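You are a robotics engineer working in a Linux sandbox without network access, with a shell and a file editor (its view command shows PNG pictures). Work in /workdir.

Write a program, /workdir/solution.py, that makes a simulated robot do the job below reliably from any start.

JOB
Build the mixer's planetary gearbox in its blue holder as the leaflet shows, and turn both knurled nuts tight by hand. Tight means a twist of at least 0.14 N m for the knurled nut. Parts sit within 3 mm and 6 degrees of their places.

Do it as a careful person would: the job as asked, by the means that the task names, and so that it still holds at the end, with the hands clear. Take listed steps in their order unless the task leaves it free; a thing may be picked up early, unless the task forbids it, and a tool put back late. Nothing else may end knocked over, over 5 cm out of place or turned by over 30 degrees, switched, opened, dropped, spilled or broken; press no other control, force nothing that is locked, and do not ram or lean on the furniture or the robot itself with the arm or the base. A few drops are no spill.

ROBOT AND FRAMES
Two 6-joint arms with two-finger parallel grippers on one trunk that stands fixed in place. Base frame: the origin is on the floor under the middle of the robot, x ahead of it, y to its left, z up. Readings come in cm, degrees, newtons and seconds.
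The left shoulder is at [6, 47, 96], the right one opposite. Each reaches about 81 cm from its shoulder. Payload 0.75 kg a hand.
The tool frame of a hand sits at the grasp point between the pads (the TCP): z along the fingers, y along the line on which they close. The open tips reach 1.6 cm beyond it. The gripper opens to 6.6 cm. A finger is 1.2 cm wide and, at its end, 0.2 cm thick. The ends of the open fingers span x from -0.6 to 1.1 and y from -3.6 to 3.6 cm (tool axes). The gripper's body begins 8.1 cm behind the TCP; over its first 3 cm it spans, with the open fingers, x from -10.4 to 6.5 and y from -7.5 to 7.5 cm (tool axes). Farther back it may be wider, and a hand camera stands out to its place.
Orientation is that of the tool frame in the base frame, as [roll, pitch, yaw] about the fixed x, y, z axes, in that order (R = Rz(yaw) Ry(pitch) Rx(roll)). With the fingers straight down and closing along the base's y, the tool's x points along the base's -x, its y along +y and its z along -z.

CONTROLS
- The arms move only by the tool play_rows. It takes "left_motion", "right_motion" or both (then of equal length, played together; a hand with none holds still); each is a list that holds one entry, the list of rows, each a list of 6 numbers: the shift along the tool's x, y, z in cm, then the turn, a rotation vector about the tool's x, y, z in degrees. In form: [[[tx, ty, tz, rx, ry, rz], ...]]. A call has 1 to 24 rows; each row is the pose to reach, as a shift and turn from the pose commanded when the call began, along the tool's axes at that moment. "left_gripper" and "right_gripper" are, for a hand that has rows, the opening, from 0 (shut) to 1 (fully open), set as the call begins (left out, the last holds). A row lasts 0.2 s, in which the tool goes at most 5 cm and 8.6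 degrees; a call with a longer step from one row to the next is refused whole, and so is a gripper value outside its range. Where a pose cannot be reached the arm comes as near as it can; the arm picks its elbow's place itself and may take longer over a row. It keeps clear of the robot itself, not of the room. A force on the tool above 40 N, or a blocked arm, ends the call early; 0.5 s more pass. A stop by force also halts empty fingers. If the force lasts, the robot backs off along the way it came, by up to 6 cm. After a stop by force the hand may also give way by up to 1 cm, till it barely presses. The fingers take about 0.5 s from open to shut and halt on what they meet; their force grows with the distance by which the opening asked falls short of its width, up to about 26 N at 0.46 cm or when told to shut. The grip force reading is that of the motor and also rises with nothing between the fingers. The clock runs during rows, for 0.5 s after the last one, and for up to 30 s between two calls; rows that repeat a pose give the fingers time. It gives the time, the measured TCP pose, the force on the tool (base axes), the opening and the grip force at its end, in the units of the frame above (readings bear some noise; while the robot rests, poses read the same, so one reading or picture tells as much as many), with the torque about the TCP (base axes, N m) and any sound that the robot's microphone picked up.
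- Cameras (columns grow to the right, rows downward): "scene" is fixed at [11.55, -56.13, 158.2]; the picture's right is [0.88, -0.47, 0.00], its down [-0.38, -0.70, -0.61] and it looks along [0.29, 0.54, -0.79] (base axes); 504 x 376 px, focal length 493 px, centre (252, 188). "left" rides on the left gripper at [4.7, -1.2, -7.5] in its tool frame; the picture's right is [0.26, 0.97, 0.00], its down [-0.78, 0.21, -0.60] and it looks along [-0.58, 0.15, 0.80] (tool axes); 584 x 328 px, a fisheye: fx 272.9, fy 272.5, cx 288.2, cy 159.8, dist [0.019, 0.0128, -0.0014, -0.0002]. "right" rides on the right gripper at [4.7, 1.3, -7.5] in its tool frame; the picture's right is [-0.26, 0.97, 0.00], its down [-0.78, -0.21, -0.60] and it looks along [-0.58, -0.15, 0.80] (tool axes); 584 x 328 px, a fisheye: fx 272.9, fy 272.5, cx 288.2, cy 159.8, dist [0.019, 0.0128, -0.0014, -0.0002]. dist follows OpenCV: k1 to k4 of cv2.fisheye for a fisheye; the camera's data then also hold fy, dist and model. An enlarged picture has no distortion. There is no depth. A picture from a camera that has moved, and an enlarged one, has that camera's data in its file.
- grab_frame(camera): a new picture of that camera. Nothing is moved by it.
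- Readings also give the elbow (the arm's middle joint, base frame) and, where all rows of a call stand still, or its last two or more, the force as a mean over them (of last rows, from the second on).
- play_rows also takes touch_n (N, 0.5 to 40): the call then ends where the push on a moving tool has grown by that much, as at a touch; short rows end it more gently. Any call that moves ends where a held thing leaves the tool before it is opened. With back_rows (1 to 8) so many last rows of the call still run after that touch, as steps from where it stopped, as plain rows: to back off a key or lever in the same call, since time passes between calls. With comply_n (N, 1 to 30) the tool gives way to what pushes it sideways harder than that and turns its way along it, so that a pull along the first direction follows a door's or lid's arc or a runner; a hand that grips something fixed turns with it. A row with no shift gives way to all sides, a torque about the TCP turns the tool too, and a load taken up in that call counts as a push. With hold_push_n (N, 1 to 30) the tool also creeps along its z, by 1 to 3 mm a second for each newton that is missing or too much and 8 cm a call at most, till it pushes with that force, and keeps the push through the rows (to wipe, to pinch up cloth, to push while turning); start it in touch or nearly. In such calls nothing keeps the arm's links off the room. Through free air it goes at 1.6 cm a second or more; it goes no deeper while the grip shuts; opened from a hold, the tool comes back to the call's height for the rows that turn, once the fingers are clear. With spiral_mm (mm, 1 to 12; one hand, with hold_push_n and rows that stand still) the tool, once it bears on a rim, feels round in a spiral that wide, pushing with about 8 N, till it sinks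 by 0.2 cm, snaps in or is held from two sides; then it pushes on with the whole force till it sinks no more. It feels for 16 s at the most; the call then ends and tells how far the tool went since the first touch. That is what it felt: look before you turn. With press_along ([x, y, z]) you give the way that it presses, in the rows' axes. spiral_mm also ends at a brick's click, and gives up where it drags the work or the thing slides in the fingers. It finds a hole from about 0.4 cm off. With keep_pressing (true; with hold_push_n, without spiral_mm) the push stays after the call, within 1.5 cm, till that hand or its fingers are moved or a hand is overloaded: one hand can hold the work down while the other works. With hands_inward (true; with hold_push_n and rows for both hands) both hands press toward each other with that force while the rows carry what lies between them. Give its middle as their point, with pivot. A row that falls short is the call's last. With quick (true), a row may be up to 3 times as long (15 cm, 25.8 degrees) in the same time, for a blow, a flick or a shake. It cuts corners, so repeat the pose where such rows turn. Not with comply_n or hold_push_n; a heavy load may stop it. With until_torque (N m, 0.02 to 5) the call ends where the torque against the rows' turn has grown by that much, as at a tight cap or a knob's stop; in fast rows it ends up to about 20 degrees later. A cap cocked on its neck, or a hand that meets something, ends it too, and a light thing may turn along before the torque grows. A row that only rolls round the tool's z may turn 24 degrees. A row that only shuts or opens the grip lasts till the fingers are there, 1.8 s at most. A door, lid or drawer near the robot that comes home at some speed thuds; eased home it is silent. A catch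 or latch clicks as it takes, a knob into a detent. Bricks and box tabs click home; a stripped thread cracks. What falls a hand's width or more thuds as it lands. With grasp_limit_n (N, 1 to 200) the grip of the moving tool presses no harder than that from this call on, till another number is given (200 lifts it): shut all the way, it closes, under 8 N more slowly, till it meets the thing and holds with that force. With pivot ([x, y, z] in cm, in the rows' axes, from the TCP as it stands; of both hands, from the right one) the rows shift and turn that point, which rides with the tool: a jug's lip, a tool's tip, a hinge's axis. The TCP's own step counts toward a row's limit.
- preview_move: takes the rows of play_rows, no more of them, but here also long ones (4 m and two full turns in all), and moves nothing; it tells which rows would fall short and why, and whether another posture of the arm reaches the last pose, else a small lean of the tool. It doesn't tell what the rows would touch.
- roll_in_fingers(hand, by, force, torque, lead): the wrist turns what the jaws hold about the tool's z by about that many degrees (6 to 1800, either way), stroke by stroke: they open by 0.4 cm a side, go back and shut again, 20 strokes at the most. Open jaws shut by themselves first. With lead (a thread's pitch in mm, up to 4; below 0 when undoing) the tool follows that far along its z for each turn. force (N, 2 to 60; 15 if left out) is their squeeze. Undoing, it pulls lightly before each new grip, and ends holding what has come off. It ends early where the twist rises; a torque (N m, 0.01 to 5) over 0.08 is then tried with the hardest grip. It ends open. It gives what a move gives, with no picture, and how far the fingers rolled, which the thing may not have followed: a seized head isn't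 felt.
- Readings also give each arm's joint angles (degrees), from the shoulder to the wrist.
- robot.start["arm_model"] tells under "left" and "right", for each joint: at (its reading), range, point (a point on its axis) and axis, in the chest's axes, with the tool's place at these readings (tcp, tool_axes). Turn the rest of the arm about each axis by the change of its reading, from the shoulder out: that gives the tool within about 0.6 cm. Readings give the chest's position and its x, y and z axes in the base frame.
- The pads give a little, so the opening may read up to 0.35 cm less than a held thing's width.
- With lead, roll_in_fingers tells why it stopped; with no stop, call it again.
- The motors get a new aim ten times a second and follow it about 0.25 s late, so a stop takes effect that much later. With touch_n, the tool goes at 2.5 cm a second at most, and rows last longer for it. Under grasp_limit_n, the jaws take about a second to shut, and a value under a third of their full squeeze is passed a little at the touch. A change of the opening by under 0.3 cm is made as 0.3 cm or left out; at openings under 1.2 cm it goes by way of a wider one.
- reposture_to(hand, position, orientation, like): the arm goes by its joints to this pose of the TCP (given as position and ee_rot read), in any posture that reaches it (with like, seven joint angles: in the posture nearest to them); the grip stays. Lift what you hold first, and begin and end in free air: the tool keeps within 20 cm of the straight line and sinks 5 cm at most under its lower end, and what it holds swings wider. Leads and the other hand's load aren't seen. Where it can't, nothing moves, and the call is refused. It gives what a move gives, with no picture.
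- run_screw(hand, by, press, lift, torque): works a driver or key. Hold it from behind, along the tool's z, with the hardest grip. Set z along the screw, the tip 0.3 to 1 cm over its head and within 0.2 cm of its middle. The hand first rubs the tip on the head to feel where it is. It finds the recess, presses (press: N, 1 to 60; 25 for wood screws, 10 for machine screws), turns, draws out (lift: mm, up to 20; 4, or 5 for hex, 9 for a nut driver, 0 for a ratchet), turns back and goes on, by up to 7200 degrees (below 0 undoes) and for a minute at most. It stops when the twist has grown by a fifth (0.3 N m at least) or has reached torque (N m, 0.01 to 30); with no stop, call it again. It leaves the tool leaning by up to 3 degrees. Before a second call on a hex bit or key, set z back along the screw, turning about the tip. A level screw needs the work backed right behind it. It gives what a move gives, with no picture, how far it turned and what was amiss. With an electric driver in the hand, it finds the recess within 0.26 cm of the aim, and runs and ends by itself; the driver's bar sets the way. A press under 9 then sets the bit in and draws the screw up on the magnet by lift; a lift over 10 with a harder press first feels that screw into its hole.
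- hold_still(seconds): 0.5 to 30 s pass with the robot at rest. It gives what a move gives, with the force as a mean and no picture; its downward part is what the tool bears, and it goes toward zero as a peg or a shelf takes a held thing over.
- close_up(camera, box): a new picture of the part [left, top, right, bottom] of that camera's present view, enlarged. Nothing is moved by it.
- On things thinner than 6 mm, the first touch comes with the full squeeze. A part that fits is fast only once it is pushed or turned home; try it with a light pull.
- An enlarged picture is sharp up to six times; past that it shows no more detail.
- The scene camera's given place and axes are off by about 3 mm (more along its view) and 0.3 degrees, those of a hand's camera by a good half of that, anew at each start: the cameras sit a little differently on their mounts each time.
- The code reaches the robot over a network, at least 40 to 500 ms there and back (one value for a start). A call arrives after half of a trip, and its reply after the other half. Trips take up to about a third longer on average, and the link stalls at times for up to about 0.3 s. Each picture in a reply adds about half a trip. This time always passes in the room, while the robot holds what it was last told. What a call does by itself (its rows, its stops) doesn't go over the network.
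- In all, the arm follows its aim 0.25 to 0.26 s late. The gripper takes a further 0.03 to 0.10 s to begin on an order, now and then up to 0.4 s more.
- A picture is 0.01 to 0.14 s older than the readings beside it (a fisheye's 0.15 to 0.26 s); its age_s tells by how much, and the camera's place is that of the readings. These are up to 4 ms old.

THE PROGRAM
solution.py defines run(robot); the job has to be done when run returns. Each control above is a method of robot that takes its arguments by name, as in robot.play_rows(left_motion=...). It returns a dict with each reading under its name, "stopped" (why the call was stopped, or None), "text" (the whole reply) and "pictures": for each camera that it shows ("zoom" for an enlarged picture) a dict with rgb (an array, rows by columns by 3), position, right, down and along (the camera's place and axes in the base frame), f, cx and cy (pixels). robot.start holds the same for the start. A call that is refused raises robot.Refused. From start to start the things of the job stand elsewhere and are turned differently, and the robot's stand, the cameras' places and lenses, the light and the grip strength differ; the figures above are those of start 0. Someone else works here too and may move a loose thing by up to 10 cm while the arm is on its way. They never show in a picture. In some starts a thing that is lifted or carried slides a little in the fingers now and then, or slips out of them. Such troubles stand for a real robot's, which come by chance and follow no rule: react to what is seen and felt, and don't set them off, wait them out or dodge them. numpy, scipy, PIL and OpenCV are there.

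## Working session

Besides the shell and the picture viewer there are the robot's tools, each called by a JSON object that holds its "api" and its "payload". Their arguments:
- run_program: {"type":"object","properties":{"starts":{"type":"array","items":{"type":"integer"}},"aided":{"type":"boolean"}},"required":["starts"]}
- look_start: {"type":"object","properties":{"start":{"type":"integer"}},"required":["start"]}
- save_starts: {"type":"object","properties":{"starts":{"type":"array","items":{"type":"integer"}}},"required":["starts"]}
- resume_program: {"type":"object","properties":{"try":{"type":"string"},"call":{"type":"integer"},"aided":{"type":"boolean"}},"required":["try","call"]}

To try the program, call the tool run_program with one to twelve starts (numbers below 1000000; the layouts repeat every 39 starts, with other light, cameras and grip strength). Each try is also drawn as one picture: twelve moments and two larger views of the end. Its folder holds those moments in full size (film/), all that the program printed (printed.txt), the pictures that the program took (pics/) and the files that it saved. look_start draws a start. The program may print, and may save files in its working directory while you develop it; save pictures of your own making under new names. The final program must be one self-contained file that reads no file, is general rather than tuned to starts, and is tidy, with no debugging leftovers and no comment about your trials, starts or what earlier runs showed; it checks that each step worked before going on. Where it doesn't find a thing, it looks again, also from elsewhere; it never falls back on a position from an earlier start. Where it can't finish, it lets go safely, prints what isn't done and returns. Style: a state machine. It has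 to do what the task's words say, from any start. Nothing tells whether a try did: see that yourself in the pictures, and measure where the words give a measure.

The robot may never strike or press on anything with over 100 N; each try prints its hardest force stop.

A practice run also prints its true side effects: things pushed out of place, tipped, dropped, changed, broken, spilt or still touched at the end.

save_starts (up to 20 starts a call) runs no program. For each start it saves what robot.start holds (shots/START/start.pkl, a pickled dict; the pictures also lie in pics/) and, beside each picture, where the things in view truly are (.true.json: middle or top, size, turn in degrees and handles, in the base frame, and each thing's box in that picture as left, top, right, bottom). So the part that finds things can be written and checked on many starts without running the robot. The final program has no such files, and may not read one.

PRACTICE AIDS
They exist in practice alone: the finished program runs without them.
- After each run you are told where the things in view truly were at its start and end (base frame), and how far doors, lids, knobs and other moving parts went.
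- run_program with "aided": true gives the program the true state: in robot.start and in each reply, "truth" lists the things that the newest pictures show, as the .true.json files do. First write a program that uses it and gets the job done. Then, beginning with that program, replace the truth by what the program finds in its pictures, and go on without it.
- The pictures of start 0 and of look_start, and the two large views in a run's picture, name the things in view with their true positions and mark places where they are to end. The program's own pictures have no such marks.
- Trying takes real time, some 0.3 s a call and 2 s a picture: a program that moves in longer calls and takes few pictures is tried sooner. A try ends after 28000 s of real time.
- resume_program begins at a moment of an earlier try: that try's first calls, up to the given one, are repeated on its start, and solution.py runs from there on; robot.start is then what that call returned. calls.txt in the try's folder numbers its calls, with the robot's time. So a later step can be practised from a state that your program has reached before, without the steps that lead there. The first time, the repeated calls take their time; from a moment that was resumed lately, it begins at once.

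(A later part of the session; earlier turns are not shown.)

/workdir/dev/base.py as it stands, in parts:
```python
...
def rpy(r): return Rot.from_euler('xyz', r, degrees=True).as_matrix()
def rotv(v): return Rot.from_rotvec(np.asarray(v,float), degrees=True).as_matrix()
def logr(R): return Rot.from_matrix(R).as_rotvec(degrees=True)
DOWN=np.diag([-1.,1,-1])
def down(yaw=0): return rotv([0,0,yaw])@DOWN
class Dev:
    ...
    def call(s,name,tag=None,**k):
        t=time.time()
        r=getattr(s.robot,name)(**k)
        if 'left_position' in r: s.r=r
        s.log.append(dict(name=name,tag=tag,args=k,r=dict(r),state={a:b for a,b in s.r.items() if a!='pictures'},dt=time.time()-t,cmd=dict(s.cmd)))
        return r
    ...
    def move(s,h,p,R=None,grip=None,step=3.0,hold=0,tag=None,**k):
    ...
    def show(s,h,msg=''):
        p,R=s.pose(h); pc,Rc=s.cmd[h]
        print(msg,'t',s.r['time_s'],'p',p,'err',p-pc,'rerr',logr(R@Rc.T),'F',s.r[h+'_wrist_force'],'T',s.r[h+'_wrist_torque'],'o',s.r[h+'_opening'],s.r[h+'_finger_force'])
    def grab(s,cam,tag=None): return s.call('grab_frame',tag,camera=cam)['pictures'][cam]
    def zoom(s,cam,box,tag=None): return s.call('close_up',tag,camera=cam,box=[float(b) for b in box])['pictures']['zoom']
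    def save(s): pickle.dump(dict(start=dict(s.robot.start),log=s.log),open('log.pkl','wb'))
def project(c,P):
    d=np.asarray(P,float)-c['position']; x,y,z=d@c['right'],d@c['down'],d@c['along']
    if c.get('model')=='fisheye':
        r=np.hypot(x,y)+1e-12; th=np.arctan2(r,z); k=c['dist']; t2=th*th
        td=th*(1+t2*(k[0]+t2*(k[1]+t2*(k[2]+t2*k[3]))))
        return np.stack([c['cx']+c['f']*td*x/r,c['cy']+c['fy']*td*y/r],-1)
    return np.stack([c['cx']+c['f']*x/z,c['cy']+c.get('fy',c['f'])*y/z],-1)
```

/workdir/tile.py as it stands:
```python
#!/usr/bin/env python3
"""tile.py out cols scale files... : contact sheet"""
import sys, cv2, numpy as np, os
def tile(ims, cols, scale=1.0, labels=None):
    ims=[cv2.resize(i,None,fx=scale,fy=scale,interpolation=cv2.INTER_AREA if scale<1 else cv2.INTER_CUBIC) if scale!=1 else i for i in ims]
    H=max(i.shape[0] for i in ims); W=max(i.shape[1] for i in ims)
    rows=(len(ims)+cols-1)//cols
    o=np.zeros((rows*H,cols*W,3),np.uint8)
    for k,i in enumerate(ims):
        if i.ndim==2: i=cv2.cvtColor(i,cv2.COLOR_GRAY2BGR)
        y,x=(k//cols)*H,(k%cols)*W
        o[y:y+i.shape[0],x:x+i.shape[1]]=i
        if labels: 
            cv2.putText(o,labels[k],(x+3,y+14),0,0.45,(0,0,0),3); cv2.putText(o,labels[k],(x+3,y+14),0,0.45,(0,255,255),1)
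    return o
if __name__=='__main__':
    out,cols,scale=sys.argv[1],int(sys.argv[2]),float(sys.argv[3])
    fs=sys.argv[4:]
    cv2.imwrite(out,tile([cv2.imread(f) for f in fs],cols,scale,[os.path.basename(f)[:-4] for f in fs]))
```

```bash
cd /workdir; d=$(ls -d runs/* | tail -1); ls $d $d/pics | head -40; cut -c1-330 $d/printed.txt
```

```text
runs/004_start0:
calls.txt
film
film.png
log.pkl
pics
printed.txt
solution.py

runs/004_start0/pics:
000_left.json
000_left.png
000_right.json
000_right.png
000_scene.json
000_scene.png
003_right.json
003_right.png
006_right.json
006_right.png
007_zoom.json
007_zoom.png
008_zoom.json
008_zoom.png
time_s: 2.4
left_position: [33.21, 35.06, 104.68]
left_ee_rot: [-179.6, -0.1, -180.0]
left_wrist_force: [6.0, -2.5, 1.7]
left_wrist_torque: [-0.05, -0.19, 0.0]
left_opening: 6.6
left_finger_force: 0.1
left_joint angles: [23.4, -11.7, 0.0, 105.3, 0.5, 86.3, 23.3]
left_elbow: [5.8, 47.1, 126.62]
right_position: [31.7, -15.46, 104.97]
right_ee_rot: [-179.5, -0.6, -179.7]
right_wrist_force: [-1.8, -1.4, -1.8]
right_wrist_torque: [0.06, -0.13, 0.01]
right_opening: 6.6
right_finger_force: 0.1
right_joint angles: [50.8, 9.8, 0.0, 79.4, 0.2, 91.6, 50.5]
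right_elbow: [12.88, -38.49, 124.51]
left joints allow a turn about the tool's z of: [190.0, -150.0]
chest position: [-0.01, 0.02, 96.01]
chest axes: [[1.0, 0.0, 0.0], [0.0, 1.0, 0.0], [0.0, 0.0, 1.0]]
[] 1.2613024711608887
 t 2.4 p [ 33.21  35.06 104.68] err [ 0.21  0.06 -0.32] rerr [-0.4  0.1  0. ] F [6.0, -2.5, 1.7] T [-0.05, -0.19, 0.0] o 6.6 0.1
 t 4.6 p [44.77 -4.7  95.07] err [-0.23  0.3   0.07] rerr [-0.2    0.3   -0.099] F [-2.5, -2.0, -0.1] T [0.13, -0.06, 0.02] o 6.6 0.0
1.087477207183838 dict_keys(['stopped', 'text', 'taken', 'pictures'])
 t 5.7 p [44.8  -4.7  95.12] err [-5.2  -2.7   7.12] rerr [-0.1  0.2 -0.1] F [-1.5, -0.9, 1.3] T [0.06, 0.02, -0.01] o 6.6 0.1
3.08 times; it has an f, cx and cy of its own {'position': array([ 40.2 ,  -3.43, 102.81]), 'right': array([ 0.259,  0.966, -0.002]), 'down': array([ 0.778, -0.207,  0.593]), 'along': array([ 0.573, -0.155, -0.805]), 'f': 841.3, 'cx': 285.6, 'cy': 291.1, 'age_s': 0.195, 'rgb': (584, 584, 3)} 0.9127805233001709
2.39 times; it has an f, cx and cy of its own {'position': array([ 40.2 ,  -3.43, 102.81]), 'right': array([ 0.259,  0.966, -0.002]), 'down': array([ 0.778, -0.207,  0.593]), 'along': array([ 0.573, -0.155, -0.805]), 'f': 651.0, 'cx': 1054.4, 'cy': 678.9, 'age_s': 0.205, 'rgb': (584, 584, 3)} 0.8432073593139648
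hold t 8.9 p [44.82 -4.7  95.11] err [-5.18 -2.7   7.11] rerr [-0.1  0.2 -0.1] F [-0.5, -0.9, 1.1] T [0.06, -0.01, 0.01] o 6.6 0.1
ax0 t 9.8 p [44.89 -4.75 95.1 ] err [-5.21 -2.75  7.1 ] rerr [-0.1  0.2 -0.1] F [-0.6, -0.3, 1.7] T [-0.06, 0.12, -0.05] o 6.6 0.0
ax0 t 10.7 p [44.94 -4.81 95.08] err [-5.26 -2.81  7.08] rerr [-0.1  0.2 -0.1] F [-0.7, 0.1, 1.7] T [-0.16, 0.15, 0.02] o 6.6 0.0
ax0 t 11.5 p [45.05 -4.82 94.92] err [-5.25 -2.82  6.92] rerr [-0.1  0.2 -0.1] F [0.4, 0.1, 0.2] T [-0.14, 0.17, -0.01] o 6.6 0.0
ax0 t 12.4 p [45.19 -4.89 94.63] err [-5.21 -2.89  6.63] rerr [-0.2    0.3   -0.099] F [-0.6, -0.2, 0.2] T [-0.12, 0.17, -0.02] o 6.6 0.2
ax0 t 13.2 p [45.26 -4.95 94.61] err [-5.24 -2.95  6.61] rerr [-0.2    0.3   -0.099] F [-0.1, 0.1, -0.3] T [0.02, 0.02, -0.01] o 6.6 0.0
ax0 t 14.1 p [45.28 -4.97 94.6 ] err [-5.32 -2.97  6.6 ] rerr [-0.2    0.3   -0.099] F [-0.1, 0.5, 0.5] T [-0.12, 0.18, -0.02] o 6.6 0.1
ax0 t 14.9 p [45.28 -4.97 94.59] err [-5.42 -2.97  6.59] rerr [-0.2    0.3   -0.099] F [-0.6, -0.2, 0.2] T [-0.13, 0.15, 0.0] o 6.6 0.1
ax0 t 15.7 p [45.34 -5.   94.58] err [-5.46 -3.    6.58] rerr [-0.2    0.3   -0.099] F [-0.2, 0.1, 0.2] T [-0.14, 0.14, 0.0] o 6.6 0.1
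ax0 t 16.6 p [45.35 -5.01 94.57] err [-5.35 -3.01  6.57] rerr [-0.2    0.3   -0.099] F [0.0, 0.5, -0.5] T [0.05, -0.01, -0.02] o 6.6 0.1
ax0 t 17.4 p [45.35 -5.01 94.57] err [-5.25 -3.01  6.57] rerr [-0.2    0.3   -0.099] F [0.1, 0.9, -0.7] T [0.15, -0.08, 0.01] o 6.6 0.1
ax0 t 18.4 p [45.24 -5.11 93.65] err [-5.26 -3.11  5.65] rerr [-0.899  0.901 -0.093] F [6.8, 6.9, -0.6] T [-0.1, 0.11, 0.02] o 6.6 0.0
ax0 t 19.2 p [45.14 -5.24 93.59] err [-5.26 -3.24  5.59] rerr [-1.099  1.101 -0.089] F [9.6, 9.4, -0.1] T [-0.09, 0.14, 0.01] o 6.6 0.1
ax0 t 20.1 p [45.14 -5.25 93.47] err [-5.16 -3.25  5.47] rerr [-1.099  1.201 -0.088] F [9.6, 11.2, 0.8] T [-0.14, 0.15, 0.01] o 6.6 0.0
ax0 t 20.9 p [44.93 -5.26 93.53] err [-5.27 -3.26  5.53] rerr [-1.099  1.101 -0.089] F [10.7, 12.1, 0.8] T [-0.12, 0.16, 0.0] o 6.6 0.0
ax0 t 21.8 p [44.87 -5.3  93.44] err [-5.23 -3.3   5.44] rerr [-1.199  1.201 -0.087] F [11.2, 12.4, 1.4] T [-0.11, 0.15, 0.05] o 6.6 0.0
ax0 t 22.7 p [44.77 -5.3  93.46] err [-5.23 -3.3   5.46] rerr [-1.199  1.201 -0.087] F [11.4, 12.6, 1.0] T [-0.12, 0.12, 0.05] o 6.6 0.1
ax0 t 23.6 p [44.71 -5.27 93.49] err [-5.19 -3.27  5.49] rerr [-1.099  1.101 -0.089] F [11.7, 13.0, 1.1] T [-0.05, 0.14, 0.04] o 6.6 0.0
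ax0 t 24.4 p [44.66 -5.26 93.54] err [-5.14 -3.26  5.54] rerr [-1.099  1.101 -0.089] F [11.5, 12.0, 1.9] T [-0.13, 0.16, 0.05] o 6.6 0.1
ax0 t 25.3 p [44.51 -5.21 93.47] err [-5.19 -3.21  5.47] rerr [-1.199  1.201 -0.087] F [12.3, 12.8, 2.5] T [-0.12, 0.13, 0.01] o 6.6 0.1
ax0 t 26.2 p [44.43 -5.26 93.43] err [-5.17 -3.26  5.43] rerr [-1.199  1.201 -0.087] F [11.6, 14.3, 1.5] T [-0.11, 0.13, 0.02] o 6.6 0.1
ax0 t 27.0 p [44.42 -5.25 93.64] err [-5.28 -3.25  5.64] rerr [-0.999  1.001 -0.091] F [-2.4, -2.8, -3.9] T [0.13, -0.1, 0.02] o 6.6 0.1
ax0 t 27.9 p [44.46 -5.2  94.22] err [-5.34 -3.2   6.22] rerr [-0.599  0.701 -0.096] F [-5.3, -5.5, -3.7] T [0.14, -0.11, 0.02] o 6.6 0.0
ax0 t 28.7 p [44.46 -5.19 94.26] err [-5.44 -3.19  6.26] rerr [-0.599  0.601 -0.097] F [-4.9, -5.6, -2.8] T [0.16, -0.09, 0.0] o 6.6 0.1
ax0 t 29.7 p [44.57 -5.08 94.98] err [-5.43 -3.08  6.98] rerr [-0.1  0.1 -0.1] F [-7.9, -9.5, -2.5] T [0.14, -0.1, 0.01] o 6.6 0.0
ax1 t 30.5 p [44.59 -5.06 94.96] err [-5.41 -3.16  6.96] rerr [-0.1  0.2 -0.1] F [-8.7, -9.7, -2.9] T [0.14, -0.11, 0.0] o 6.6 0.1
ax1 t 31.4 p [44.7  -4.93 94.98] err [-5.3  -3.13  6.98] rerr [-0.1  0.1 -0.1] F [-9.0, -9.2, -2.9] T [0.16, -0.1, 0.0] o 6.6 0.0
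ax1 t 32.3 p [44.71 -4.92 94.97] err [-5.29 -3.22  6.97] rerr [-0.1  0.2 -0.1] F [-8.4, -9.2, -2.4] T [0.17, -0.12, -0.01] o 6.6 0.1
ax1 t 33.1 p [44.78 -4.84 94.96] err [-5.22 -3.24  6.96] rerr [-0.1  0.2 -0.1] F [-7.9, -7.9, -1.7] T [0.14, -0.1, -0.05] o 6.6 0.2
ax1 t 34.0 p [44.81 -4.75 94.84] err [-5.19 -3.25  6.84] rerr [-0.1  0.2 -0.1] F [-5.8, -6.8, -1.1] T [0.15, -0.12, 0.01] o 6.6 0.0
ax1 t 34.8 p [44.86 -4.71 95.02] err [-5.14 -3.31  7.02] rerr [ 0.   0.1 -0.1] F [-4.5, -4.6, 0.2] T [0.17, -0.15, 0.0] o 6.6 0.0
ax1 t 35.7 p [44.76 -4.58 94.97] err [-5.24 -3.28  6.97] rerr [-0.1  0.1 -0.1] F [-4.2, -3.9, -0.3] T [0.12, -0.06, 0.04] o 6.6 0.0
ax1 t 36.5 p [44.73 -4.63 94.24] err [-5.27 -3.43  6.24] rerr [-0.599  0.601 -0.097] F [4.1, 4.3, 0.2] T [-0.13, 0.16, 0.0] o 6.6 0.0
ax1 t 37.4 p [44.73 -4.62 94.21] err [-5.27 -3.32  6.21] rerr [-0.599  0.601 -0.097] F [2.9, 3.2, 0.3] T [-0.08, 0.11, 0.03] o 6.6 0.0
ax1 t 38.2 p [44.73 -4.62 94.81] err [-5.27 -3.22  6.81] rerr [-0.2    0.3   -0.099] F [-4.3, -5.1, -1.1] T [0.18, -0.15, 0.03] o 6.6 0.1
ax1 t 39.1 p [44.73 -4.62 94.82] err [-5.27 -3.12  6.82] rerr [-0.2    0.3   -0.099] F [-3.3, -3.9, 0.2] T [0.14, -0.12, 0.02] o 6.6 0.0
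ax1 t 40.0 p [44.64 -4.7  93.47] err [-5.36 -3.1   5.47] rerr [-1.199  1.201 -0.087] F [8.2, 8.6, 0.0] T [-0.11, 0.14, 0.0] o 6.6 0.1
ax1 t 40.8 p [44.6  -4.76 93.6 ] err [-5.4  -3.06  5.6 ] rerr [-1.099  1.101 -0.089] F [8.7, 10.6, 0.3] T [-0.14, 0.14, 0.0] o 6.6 0.1
ax1 t 41.6 p [44.58 -4.82 93.54] err [-5.42 -3.02  5.54] rerr [-1.199  1.101 -0.088] F [9.7, 11.1, -0.1] T [-0.14, 0.19, 0.0] o 6.6 0.1
ax1 t 42.7 p [44.6  -4.91 93.48] err [-5.4  -3.01  5.48] rerr [-1.199  1.101 -0.088] F [11.0, 11.4, 1.4] T [-0.11, 0.15, 0.02] o 6.6 0.0
ax1 t 43.7 p [44.61 -5.09 93.49] err [-5.39 -3.09  5.49] rerr [-1.199  1.201 -0.087] F [11.3, 12.1, 0.9] T [-0.13, 0.16, 0.0] o 6.6 0.1
ax1 t 44.6 p [44.65 -5.17 93.52] err [-5.35 -3.07  5.52] rerr [-1.199  1.101 -0.088] F [11.0, 11.6, 1.9] T [-0.17, 0.13, 0.03] o 6.6 0.0
ax1 t 45.4 p [44.61 -5.26 93.5 ] err [-5.39 -3.06  5.5 ] rerr [-1.199  1.101 -0.088] F [12.5, 12.8, 2.1] T [-0.16, 0.16, -0.03] o 6.6 0.1
ax1 t 46.5 p [44.58 -5.3  93.51] err [-5.42 -3.    5.51] rerr [-1.199  1.201 -0.087] F [12.5, 13.1, 1.4] T [-0.13, 0.19, -0.04] o 6.6 0.0
ax1 t 47.3 p [44.66 -5.45 93.42] err [-5.34 -3.05  5.42] rerr [-1.199  1.201 -0.087] F [11.6, 12.5, 1.7] T [-0.13, 0.14, -0.03] o 6.6 0.1
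ax1 t 48.2 p [44.66 -5.47 93.43] err [-5.34 -3.17  5.43] rerr [-1.198  1.102 -0.188] F [4.5, 3.7, -1.2] T [0.04, -0.07, -0.03] o 6.6 0.0
ax1 t 49.1 p [44.68 -5.44 93.85] err [-5.32 -3.24  5.85] rerr [-0.898  0.902 -0.193] F [-4.4, -4.0, -2.9] T [0.14, -0.15, -0.03] o 6.6 0.1
ax1 t 49.9 p [44.75 -5.38 94.37] err [-5.25 -3.28  6.37] rerr [-0.499  0.501 -0.198] F [-6.3, -7.3, -3.7] T [0.12, -0.1, 0.07] o 6.6 0.1
ax1 t 50.9 p [44.8  -5.27 94.96] err [-5.2  -3.27  6.96] rerr [-0.1  0.2 -0.1] F [-8.7, -10.6, -3.8] T [0.17, -0.14, 0.01] o 6.6 0.0
ax2 t 51.7 p [44.79 -5.24 95.04] err [-5.21 -3.24  6.94] rerr [-0.1  0.2 -0.1] F [-9.5, -9.0, -3.2] T [0.21, -0.14, -0.01] o 6.6 0.0
ax2 t 52.6 p [44.77 -5.24 95.19] err [-5.23 -3.24  6.99] rerr [-0.1  0.1 -0.1] F [-9.3, -9.7, -2.8] T [0.15, -0.11, 0.01] o 6.6 0.0
ax2 t 53.4 p [44.8  -5.21 95.31] err [-5.2  -3.21  7.01] rerr [-0.1  0.1 -0.1] F [-9.1, -9.0, -2.6] T [0.13, -0.11, 0.01] o 6.6 0.0
ax2 t 54.3 p [44.78 -5.22 95.27] err [-5.22 -3.22  6.87] rerr [-0.1  0.2 -0.1] F [-3.8, -4.3, -1.3] T [0.13, -0.15, 0.01] o 6.6 0.1
ax2 t 55.1 p [44.74 -5.2  95.5 ] err [-5.26 -3.2   7.  ] rerr [-0.1  0.1 -0.1] F [-8.7, -9.0, -2.4] T [0.13, -0.16, 0.04] o 6.6 0.1
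ax2 t 56.0 p [44.74 -5.19 95.5 ] err [-5.26 -3.19  6.9 ] rerr [-0.1  0.1 -0.1] F [-7.8, -8.9, -1.7] T [0.17, -0.14, 0.0] o 6.6 0.0
ax2 t 56.9 p [44.78 -5.16 95.61] err [-5.22 -3.16  6.91] rerr [-0.1  0.1 -0.1] F [-7.7, -9.2, -2.3] T [0.16, -0.11, 0.01] o 6.6 0.1
ax2 t 57.7 p [44.79 -5.15 95.62] err [-5.21 -3.15  6.82] rerr [-0.1  0.1 -0.1] F [-4.0, -3.6, -0.7] T [0.09, -0.07, 0.02] o 6.6 0.1
ax2 t 58.5 p [44.79 -5.15 95.61] err [-5.21 -3.15  6.91] rerr [-0.1  0.1 -0.1] F [-2.1, -3.8, -0.6] T [0.12, -0.06, 0.02] o 6.6 0.2
ax2 t 59.4 p [44.8  -5.17 94.98] err [-5.2  -3.17  6.38] rerr [-0.5    0.5   -0.098] F [5.1, 6.1, 0.5] T [-0.12, 0.13, 0.04] o 6.6 0.1
ax2 t 60.2 p [44.79 -5.16 95.08] err [-5.21 -3.16  6.58] rerr [-0.4    0.4   -0.099] F [-5.6, -6.7, -1.8] T [0.14, -0.11, 0.0] o 6.6 0.0
ax2 t 61.1 p [44.79 -5.16 95.15] err [-5.21 -3.16  6.75] rerr [-0.3    0.3   -0.099] F [-4.5, -6.3, -1.2] T [0.05, -0.06, 0.01] o 6.6 0.0
ax2 t 62.2 p [44.77 -5.2  94.17] err [-5.23 -3.2   5.87] rerr [-0.899  0.901 -0.093] F [-1.3, -0.7, -2.7] T [0.12, -0.06, 0.05] o 6.6 0.1
ax2 t 63.1 p [44.8  -5.15 94.32] err [-5.2  -3.15  6.12] rerr [-0.799  0.701 -0.095] F [8.1, 8.6, 2.1] T [-0.13, 0.16, -0.02] o 6.6 0.0
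ax2 t 63.9 p [44.72 -5.23 93.62] err [-5.28 -3.23  5.52] rerr [-1.199  1.101 -0.088] F [12.8, 12.3, 1.9] T [-0.12, 0.11, 0.04] o 6.6 0.1
ax2 t 64.8 p [44.73 -5.22 93.56] err [-5.27 -3.22  5.56] rerr [-1.199  1.201 -0.087] F [12.0, 11.9, 1.3] T [-0.14, 0.14, 0.03] o 6.6 0.1
ax2 t 65.7 p [44.74 -5.22 93.38] err [-5.26 -3.22  5.48] rerr [-1.199  1.101 -0.088] F [12.0, 12.5, 1.4] T [-0.14, 0.13, -0.01] o 6.6 0.0
ax2 t 66.5 p [44.74 -5.21 93.57] err [-5.26 -3.21  5.77] rerr [-0.999  0.901 -0.092] F [-3.6, -2.7, -3.4] T [0.16, -0.12, 0.03] o 6.6 0.0
ax2 t 67.4 p [44.74 -5.19 93.3 ] err [-5.26 -3.19  5.6 ] rerr [-1.099  1.101 -0.089] F [11.3, 12.2, 1.6] T [-0.11, 0.15, 0.0] o 6.6 0.1
ax2 t 68.2 p [44.71 -5.21 93.12] err [-5.29 -3.21  5.52] rerr [-1.199  1.101 -0.088] F [11.7, 12.6, 2.2] T [-0.2, 0.16, 0.02] o 6.6 0.0
ax2 t 69.1 p [44.71 -5.21 93.14] err [-5.29 -3.21  5.44] rerr [-1.199  1.101 -0.088] F [11.8, 12.0, 0.0] T [-0.13, 0.13, 0.0] o 6.6 0.0
ax2 t 69.9 p [44.69 -5.23 93.19] err [-5.31 -3.23  5.39] rerr [-1.199  1.101 -0.088] F [6.5, 7.3, -1.4] T [0.08, -0.03, 0.0] o 6.6 0.0
ax2 t 70.8 p [44.71 -5.19 93.77] err [-5.29 -3.19  5.87] rerr [-0.799  0.801 -0.094] F [-3.7, -4.2, -3.3] T [0.17, -0.13, -0.03] o 6.6 0.0
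ax2 t 71.6 p [44.69 -5.21 93.81] err [-5.31 -3.21  5.81] rerr [-0.899  0.801 -0.094] F [-3.6, -2.7, -3.1] T [0.13, -0.15, 0.01] o 6.6 0.1
[1.26, 1.46, 1.09, 0.44, 0.99, 0.91, 0.84, 1.33, 0.4, 0.4, 0.39, 0.59, 0.4, 0.4, 0.55, 0.54, 0.54, 0.74, 0.65, 0.5, 0.41, 0.39, 0.4, 0.76, 0.43, 0.51, 0.45, 0.54, 0.42, 0.68, 0.42, 0.44, 0.39, 0.46, 0.45, 0.66, 0.39, 0.49, 0.41, 0.52, 0.43, 0.78, 0.38, 0.39, 0.49, 0.45, 0.43, 0.69, 0.4, 0.37, 0.44, 0.4, 0.45, 0.54, 0.43, 0.43, 0
```

```bash
cd /workdir; python3 - <<'E'
import pickle
L=pickle.load(open('runs/004_start0/log.pkl','rb'))['log']
print(L[3]['args']); print([l for l in L[3]['r']['text'].split('\n') if not l.startswith(('left','chest'))]); print(L[2]['r']['taken'],L[2]['r']['text'])
print(list(L[3]['r'].keys()))
for l in L[8:34]: print(l['cmd']['right'][0],l['r']['right_joint angles'],l['r']['right_position'])
E
python3 tile.py v/a.png 2 1.3 runs/004_start0/pics/00{3_right,6_right,7_zoom,8_zoom}.png
```

```text
{'right_motion': [[[-1.25, 0.75, 1.75, 0.0, 0.0, 0.0], [-2.5, 1.5, 3.5, 0.0, 0.0, 0.0], [-3.75, 2.25, 5.25, 0.0, 0.0, 0.0], [-5.0, 3.0, 7.0, 0.0, 0.0, 0.0]]]}
['time_s: 5.7', 'right_position: [44.8, -4.7, 95.12]', 'right_ee_rot: [-179.9, -0.2, 179.9]', 'right_wrist_force: [-1.5, -0.9, 1.3]', 'right_wrist_torque: [0.06, 0.02, -0.01]', 'right_opening: 6.6', 'right_finger_force: 0.1', 'right_joint angles: [47.4, 59.6, 0.0, 12.9, 0.2, 107.8, 47.5]', 'right_elbow: [25.5, -25.71, 106.01]', 'right hand out of reach, approached as far as the arm can: row 1 (row 1: the arm is stretched; short by 2.3 cm and 0.0 degrees)', "right joints allow a turn about the tool's z of: [120.0, -220.0]"]
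 taken
['stopped', 'text', 'time_s', 'left_position', 'left_ee_rot', 'left_wrist_force', 'left_wrist_torque', 'left_opening', 'left_finger_force', 'left_joint angles', 'left_elbow', 'right_position', 'right_ee_rot', 'right_wrist_force', 'right_wrist_torque', 'right_opening', 'right_finger_force', 'right_joint angles', 'right_elbow', 'right hand out of reach, approached as far as the arm can', "right joints allow a turn about the tool's z of", 'chest position', 'chest axes', 'pictures']
[50.1 -2.  88. ] [47.3, 59.8, 0.0, 12.5, 0.1, 108.0, 47.4] [44.89, -4.75, 95.1]
[50.2 -2.  88. ] [47.3, 60.0, 0.0, 12.2, 0.1, 108.1, 47.4] [44.94, -4.81, 95.08]
[50.3 -2.  88. ] [47.2, 60.4, 0.0, 11.6, 0.1, 108.2, 47.3] [45.05, -4.82, 94.92]
[50.4 -2.  88. ] [47.0, 60.8, 0.0, 11.3, 0.1, 108.2, 47.1] [45.19, -4.89, 94.63]
[50.5 -2.  88. ] [46.9, 60.7, 0.0, 11.6, 0.1, 108.1, 47.0] [45.26, -4.95, 94.61]
[50.6 -2.  88. ] [46.9, 60.9, 0.0, 11.4, 0.1, 108.2, 47.0] [45.28, -4.97, 94.6]
[50.7 -2.  88. ] [46.9, 60.9, 0.0, 11.3, 0.1, 108.2, 47.0] [45.28, -4.97, 94.59]
[50.8 -2.  88. ] [46.8, 60.9, 0.0, 11.3, 0.1, 108.2, 47.0] [45.34, -5.0, 94.58]
[50.7 -2.  88. ] [46.8, 60.8, 0.0, 11.5, 0.1, 108.1, 46.9] [45.35, -5.01, 94.57]
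[50.6 -2.  88. ] [46.8, 60.6, 0.0, 11.9, 0.1, 107.9, 46.9] [45.35, -5.01, 94.57]
[50.5 -2.  88. ] [46.8, 58.3, 0.0, 18.4, 0.1, 104.6, 46.9] [45.24, -5.11, 93.65]
[50.4 -2.  88. ] [46.8, 57.2, 0.0, 20.6, 0.1, 103.7, 46.9] [45.14, -5.24, 93.59]
[50.3 -2.  88. ] [46.8, 57.2, 0.0, 20.9, 0.1, 103.5, 46.9] [45.14, -5.25, 93.47]
[50.2 -2.  88. ] [47.0, 55.7, 0.0, 23.7, 0.1, 102.2, 47.0] [44.93, -5.26, 93.53]
[50.1 -2.  88. ] [47.0, 55.4, 0.0, 24.5, 0.1, 101.8, 47.1] [44.87, -5.3, 93.44]
[50. -2. 88.] [47.1, 54.8, 0.0, 25.5, 0.1, 101.4, 47.1] [44.77, -5.3, 93.46]
[49.9 -2.  88. ] [47.1, 54.4, 0.0, 26.4, 0.1, 100.9, 47.2] [44.71, -5.27, 93.49]
[49.8 -2.  88. ] [47.2, 54.2, 0.0, 26.6, 0.1, 100.8, 47.2] [44.66, -5.26, 93.54]
[49.7 -2.  88. ] [47.3, 53.8, 0.0, 27.6, 0.1, 100.3, 47.4] [44.51, -5.21, 93.47]
[49.6 -2.  88. ] [47.3, 53.4, 0.0, 28.5, 0.1, 99.8, 47.4] [44.43, -5.26, 93.43]
[49.7 -2.  88. ] [47.3, 53.0, 0.0, 28.7, 0.1, 99.7, 47.4] [44.42, -5.25, 93.64]
[49.8 -2.  88. ] [47.3, 53.0, 0.0, 27.7, 0.1, 100.3, 47.4] [44.46, -5.2, 94.22]
[49.9 -2.  88. ] [47.3, 53.0, 0.0, 27.6, 0.1, 100.3, 47.4] [44.46, -5.19, 94.26]
[50. -2. 88.] [47.3, 53.1, 0.0, 25.9, 0.1, 101.2, 47.4] [44.57, -5.08, 94.98]
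[50.  -1.9 88. ] [47.3, 53.5, 0.0, 25.2, 0.1, 101.6, 47.4] [44.59, -5.06, 94.96]
[50.  -1.8 88. ] [47.3, 54.6, 0.0, 23.0, 0.1, 102.6, 47.4] [44.7, -4.93, 94.98]
```

View /workdir/v/a.png

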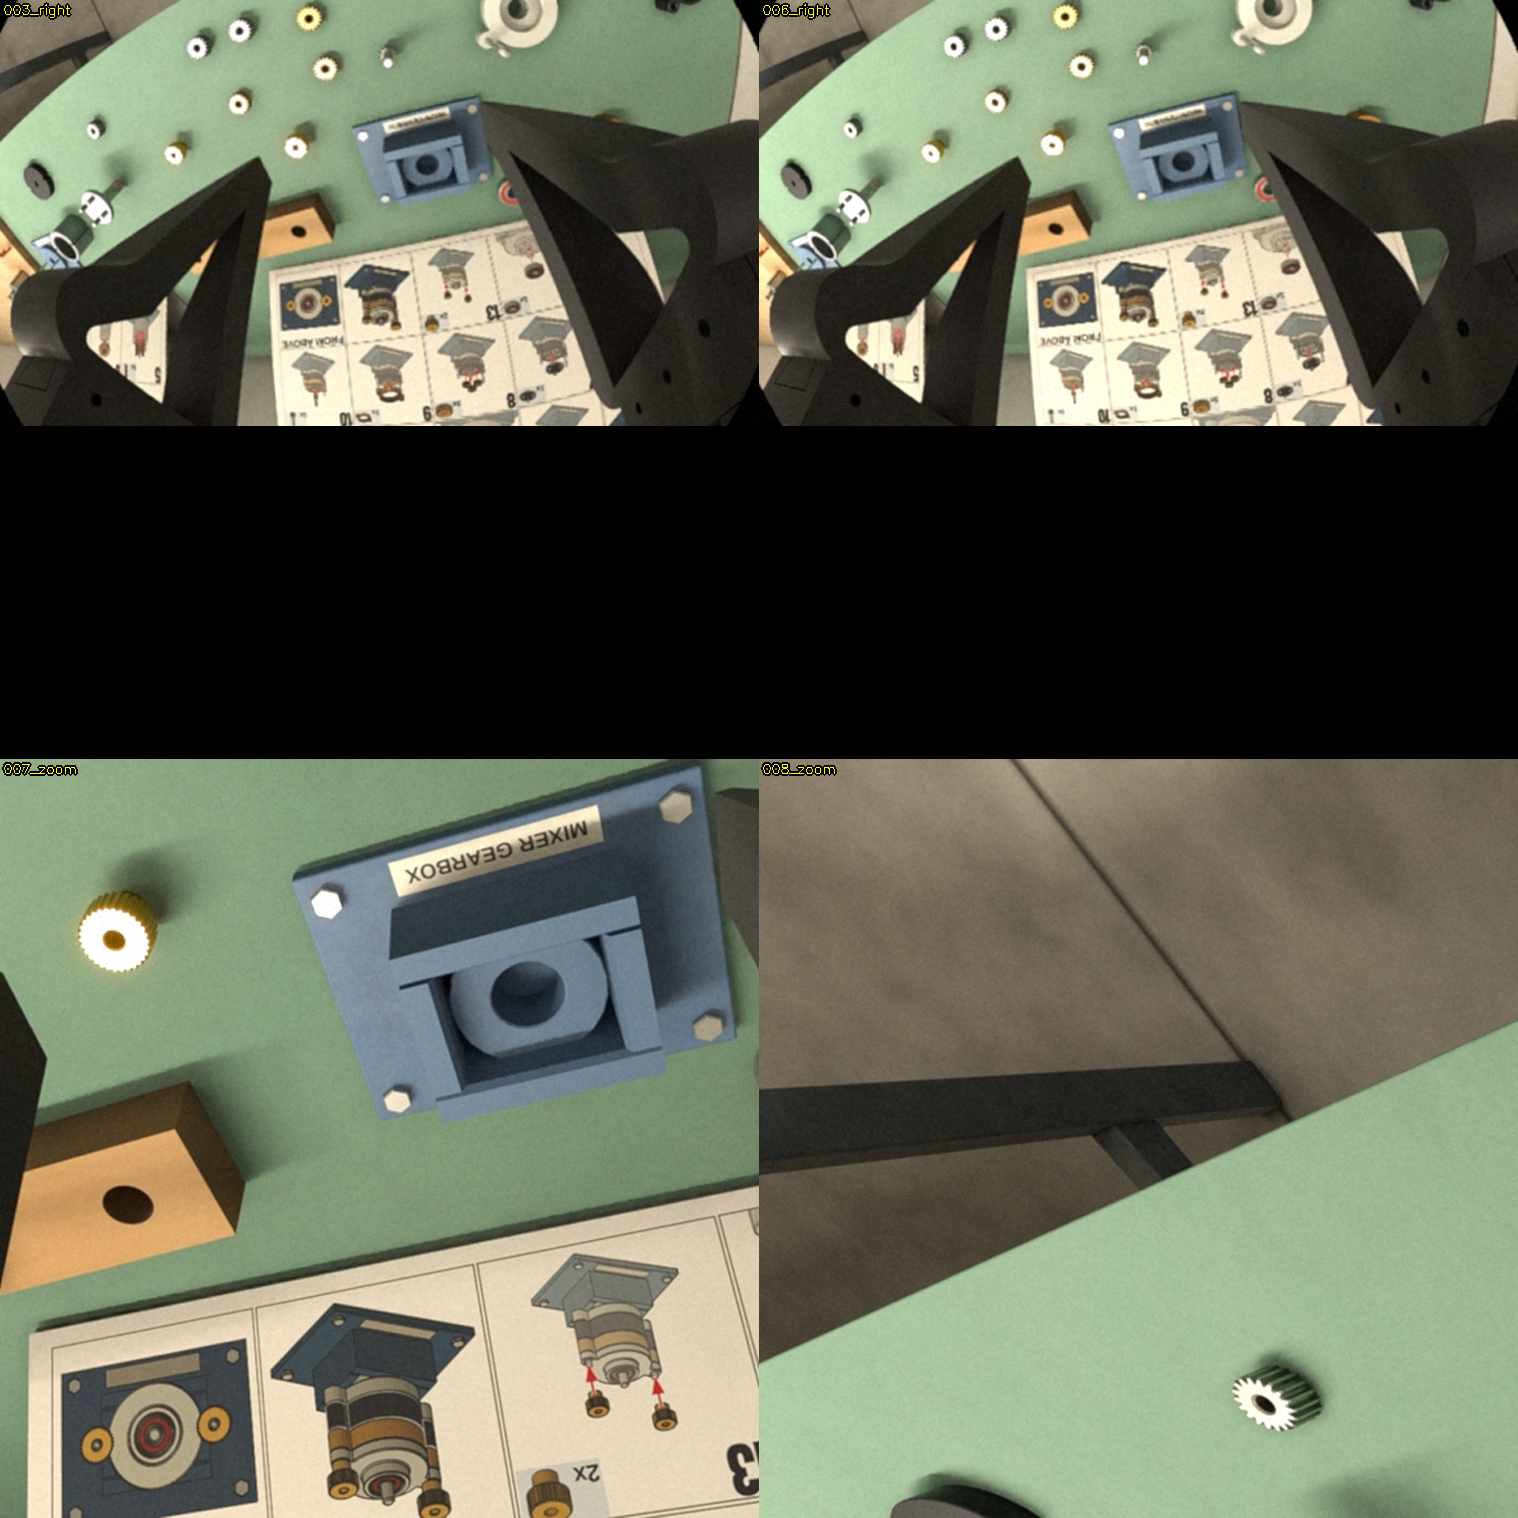

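```bash
cd /workdir; cat > dev/off.py <<'E'
import sys; sys.path.insert(0,'/workdir'); sys.path.insert(0,'/workdir/dev')
from base import *
from tile import tile
import json, glob
def ortho(c,z,x0,x1,y0,y1,res):
    xs=np.arange(x1,x0,-res); ys=np.arange(y1,y0,-res)
    P=np.stack(np.broadcast_arrays(xs[:,None],ys[None,:],np.full((1,1),z)),-1)
    uv=project(c,P).astype(np.float32)-0.5
    return cv2.remap(c['rgb'],uv[...,0],uv[...,1],cv2.INTER_LINEAR)
def start(s): return pickle.load(open(f'/workdir/shots/{s}/start.pkl','rb'))
def truth(s):
    seen={}
    for c in ('scene','left','right'):
        for x in json.load(open(f'/workdir/shots/{s}/pics/000_{c}.true.json'))['things']: seen.setdefault((x['name'],tuple(x['centre'])),x)
    return list(seen.values())
def wr(n,im): cv2.imwrite('/workdir/v/'+n,im[...,::-1])
def lastrun(k=1): return sorted(glob.glob('/workdir/runs/*'),key=lambda d:int(d.split('/')[-1].split('_')[0]))[-k]
def loadlog(d=None): return pickle.load(open((d or lastrun())+'/log.pkl','rb'))
E
python3 - <<'E'
import sys; sys.path.insert(0,'dev')
from off import *
ims=[]
for s in range(20):
    c=start(s)['pictures']['scene']
    o=ortho(c,74.6,10,85,-65,60,0.32)
    hsv=cv2.cvtColor(c['rgb'],cv2.COLOR_RGB2HSV)
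    h=cv2.cvtColor(ortho(c,76,10,85,-65,60,0.32),cv2.COLOR_RGB2HSV)
    m=((h[...,0]>95)&(h[...,0]<120)&(h[...,1]>70)&(h[...,2]>50)).astype(np.uint8)
    m[:, :100]=0; m[:,280:]=0; m[:70]=0
    m=cv2.morphologyEx(m,cv2.MORPH_CLOSE,np.ones((5,5)))
    n,l,st,ce=cv2.connectedComponentsWithStats(m)
    if n>1:
        k=1+np.argmax(st[1:,4]); x,y=85-ce[k][1]*.32,60-ce[k][0]*.32
        print(s,round(x,1),round(y,1),'area',int(st[k,4]*.1),'dL %.1f dR %.1f'%(np.hypot(x-6,y-47),np.hypot(x-6,y+47)))
    ims.append(o)
wr('a.png',tile(ims,4,1,[str(i) for i in range(20)]))
E
```

```text
0 56.6 -3.6 area 12 dL 71.6 dR 66.7
1 45.3 -2.7 area 13 dL 63.4 dR 59.3
2 46.7 0.4 area 2 dL 61.9 dR 62.5
3 50.2 10.4 area 103 dL 57.4 dR 72.4
4 45.5 7.0 area 17 dL 56.2 dR 66.9
5 44.5 1.0 area 28 dL 60.0 dR 61.5
6 50.4 -10.8 area 11 dL 72.9 dR 57.3
7 49.8 1.3 area 63 dL 63.3 dR 65.1
8 49.7 0.8 area 73 dL 63.6 dR 64.8
9 44.6 -1.2 area 85 dL 61.8 dR 59.9
10 54.8 -5.3 area 41 dL 71.5 dR 64.2
12 46.1 0.6 area 57 dL 61.4 dR 62.2
13 55.2 -1.9 area 5 dL 69.4 dR 66.7
15 49.9 4.3 area 79 dL 61.3 dR 67.5
16 44.6 4.5 area 127 dL 57.4 dR 64.4
17 44.7 -0.5 area 8 dL 61.2 dR 60.5
18 50.0 5.7 area 106 dL 60.4 dR 68.7
19 44.7 -11.5 area 86 dL 70.2 dR 52.5
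```

View /workdir/v/a.png

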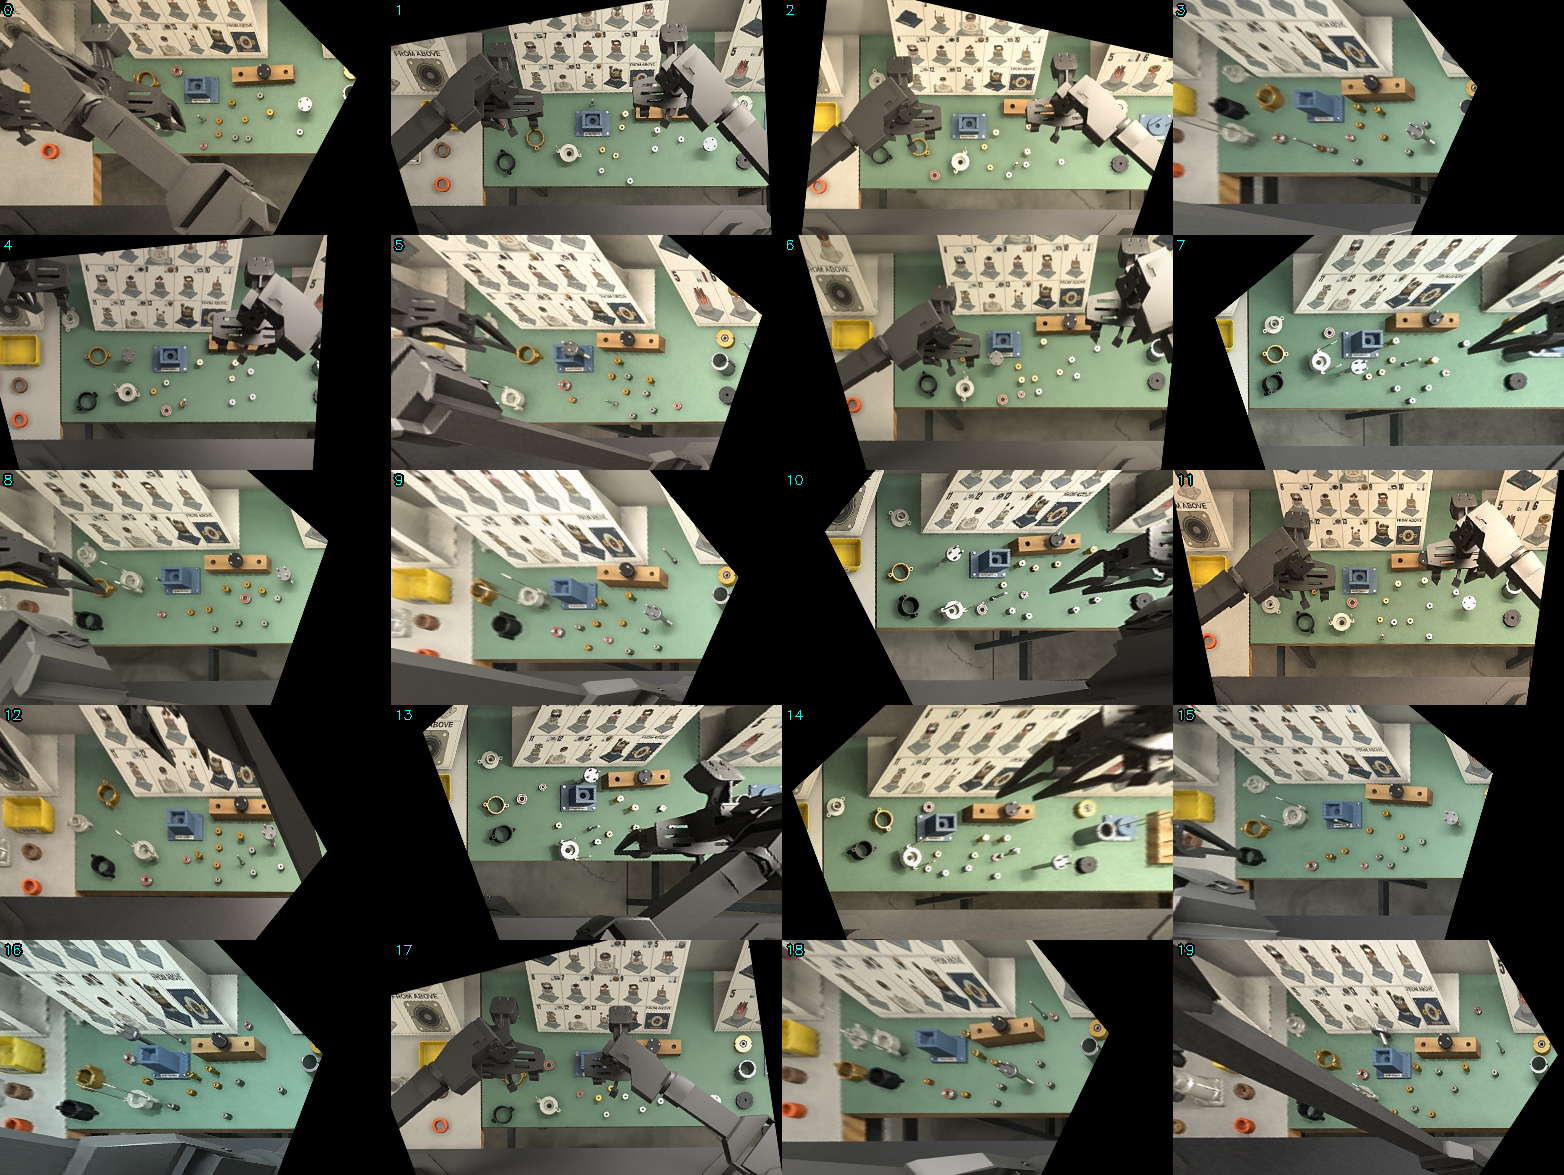

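```bash
cd /workdir; cat >> dev/base.py <<'E'
class Kin:
    def __init__(s,start,h):
        m=start['arm_model'][h]; keep=[0,1,3,4,5,6]
        s.c=np.array(start['chest position'],float)
        s.at=np.array(m['at'])[keep]; s.rng=np.array(m['range'])[keep]
        s.pt=np.array(m['point'])[keep]+s.c; s.ax=np.array(m['axis'])[keep]; s.ax/=np.linalg.norm(s.ax,axis=1)[:,None]
        s.p0=np.array(m['tcp'])+s.c; s.R0=Rot.from_matrix(np.array(m['tool_axes']).T).as_matrix()
        Rr=rpy(start[h+'_ee_rot'])
        if np.linalg.norm(logr(s.R0.T@Rr.T.T))>np.linalg.norm(logr(s.R0@Rr)): s.R0=s.R0.T
    def fk(s,q,jac=False):
        R=np.eye(3); t=np.zeros(3); A=[]; P=[]
        Rs=Rot.from_rotvec(s.ax*(np.asarray(q)-s.at)[:,None],degrees=True).as_matrix()
        for i in range(6):
            A.append(R@s.ax[i]); P.append(R@s.pt[i]+t)
            t=t+R@(s.pt[i]-Rs[i]@s.pt[i]); R=R@Rs[i]
        p=R@s.p0+t; R=R@s.R0
        if not jac: return p,R
        A=np.array(A); P=np.array(P)
        return p,R,np.vstack([np.cross(A,p-P).T*np.pi/180,A.T])
    def ik(s,p,R,q):
        q=np.array(q,float)
        for _ in range(40):
            p1,R1,J=s.fk(q,True); e=np.r_[p-p1,logr(R@R1.T)]
            if np.abs(e).max()<1e-5: break
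            dq=np.linalg.solve(J.T@J+1e-5*np.eye(6),J.T@e); q+=dq*min(1,20/np.abs(dq).max())
        return q,np.abs(e).max()
def joints(r,h): return np.array(r[h+'_joint angles'])[[0,1,3,4,5,6]]
def leanR(az,lean,flip=False):
    """fingers point outward along azimuth az, lean from the vertical"""
    R=rotv([0,0,az])@rotv([0,-lean,0])@DOWN
    return R@rotv([0,0,180]) if flip else R
def eul(R): return [float(v) for v in Rot.from_matrix(R).as_euler('xyz',degrees=True)]
def repost(d,h,p,R,**k):
    try:
        r=d.call('reposture_to',hand=h,position=[float(v) for v in p],orientation=eul(R),**k)
    except d.robot.Refused as e:
        print('refused',e); return None
    d.cmd[h]=(np.array(p,float),R); d.log[-1]['cmd']=dict(d.cmd); return r
def extra(r): return [l for l in r['text'].split('\n') if not l.startswith(('left_','right_','chest','time_s'))]
E
cat > dev/e2.py <<'E'
def run(robot):
    d=Dev(robot)
    try:
        sc=robot.start['pictures']['scene']
        d.move('left',[30,45,108],down())
        h='right'
        P=np.array([38,-8,118.])
        v=P-sc['position']; v/=np.linalg.norm(v)
        z=np.array([0.5,0.85,0]); z-=v*(z@v); z/=np.linalg.norm(z)
        w=np.cross(z,v)
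        for name,x in (('a',v),('b',w),('c',-v)):
            R=np.stack([x,np.cross(z,x),z],1)
            r=repost(d,h,P,R)
            if r is None: continue
            print(extra(r)); d.show(h,name); print(joints(d.r,h))
            for g in (1,0.0):
                d.move(h,P,R,grip=g,hold=3)
                u=project(sc,P-7*z); d.zoom('scene',[u[0]-140,u[1]-105,u[0]+140,u[1]+105],f'{name}{g}')
                u=project(sc,P-3*z); d.zoom('scene',[u[0]-60,u[1]-45,u[0]+60,u[1]+45],f'{name}{g}z')
                if name=='a': d.grab(h,f'h{g}')
    finally: d.save()
E
cat dev/base.py dev/e2.py > solution.py
```

```text
(no output)
```

{"api": "run_program", "payload": {"starts": [1]}}

```text
start 1: the program ran to its end; ended at 3 s after 4 calls; force stops 0; side effects: none; picture: runs/005_start1/film.png
truly, at the start (base frame, cm): gearbox housing middle [35.1, 2.9, 77.8], turned -102.0 degrees; large ball bearing middle [44.6, 24.8, 74.4], turned -134.0 degrees; output carrier middle [37.1, -40.6, 77.0], turned 153.0 degrees; black planet carrier middle [48.2, -28.5, 77.3], turned -90.0 degrees; motor pinion middle [51.2, -4.5, 75.9], turned 167.0 degrees; steel planet gear middle [29.9, -7.4, 74.6], turned -117.0 degrees; steel planet gear middle [36.7, -24.3, 74.6], turned 77.0 degrees; steel planet gear middle [39.8, -32.7, 74.6], turned -87.0 degrees; steel planet gear middle [26.6, -16.4, 74.6], turned -68.0 degrees; bronze planet gear middle [36.6, -7.6, 74.5], turned 61.0 degrees; bronze planet gear middle [34.7, -11.9, 74.5], turned -2.0 degrees; bronze planet gear middle [43.7, -13.8, 74.5], turned 20.0 degrees; tall black ring gear middle [32.6, 23.1, 75.0], turned -164.0 degrees; short bronze ring gear middle [40.2, 13.6, 74.7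], turned -173.0 degrees; gearbox end cover middle [53.7, 24.8, 74.8], turned 125.0 degrees; small ball bearing middle [58.0, -35.4, 74.4], turned 52.0 degrees
truly, at the end (base frame, cm): gearbox housing middle [35.1, 2.9, 77.8], turned -102.0 degrees; large ball bearing middle [44.6, 24.8, 74.4], turned -134.0 degrees; output carrier middle [37.1, -40.6, 77.0], turned 153.0 degrees; black planet carrier middle [48.2, -28.5, 77.3], turned -90.0 degrees; motor pinion middle [51.2, -4.5, 75.9], turned 167.0 degrees; steel planet gear middle [29.9, -7.4, 74.6], turned -117.0 degrees; steel planet gear middle [36.7, -24.3, 74.6], turned 77.0 degrees; steel planet gear middle [39.8, -32.7, 74.6], turned -87.0 degrees; steel planet gear middle [26.6, -16.4, 74.6], turned -68.0 degrees; bronze planet gear middle [36.6, -7.6, 74.5], turned 61.0 degrees; bronze planet gear middle [34.7, -11.9, 74.5], turned -2.0 degrees; bronze planet gear middle [43.7, -13.8, 74.5], turned 20.0 degrees; tall black ring gear middle [32.6, 23.1, 75.0], turned -164.0 degrees; short bronze ring gear middle [40.2, 13.6, 74.7], turned -173.0 degrees; gearbox end cover middle [53.7, 24.8, 74.8], turned 125.0 degrees; small ball bearing middle [58.0, -35.4, 74.4], turned 52.0 degrees
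refused it found no way there; nothing moved
refused it found no way there; nothing moved
refused it found no way there; nothing moved
```

```bash
cd /workdir; python3 - <<'E'
import sys; sys.path.insert(0,'dev')
from off import *
L=loadlog()['log']
P=[(l['tag'],list(l['r']['pictures'].values())[0]['rgb']) for l in L if l['r']['pictures']]
P=[p for p in P if p[0][0]!='h']
wr('a.png',tile([p[1] for p in P],4,0.78,[p[0] for p in P]))
E
```

```text
Traceback (most recent call last):
  File "<stdin>", line 6, in <module>
  File "/workdir/tile.py", line 6, in tile
    H=max(i.shape[0] for i in ims); W=max(i.shape[1] for i in ims)
ValueError: max() iterable argument is empty
```

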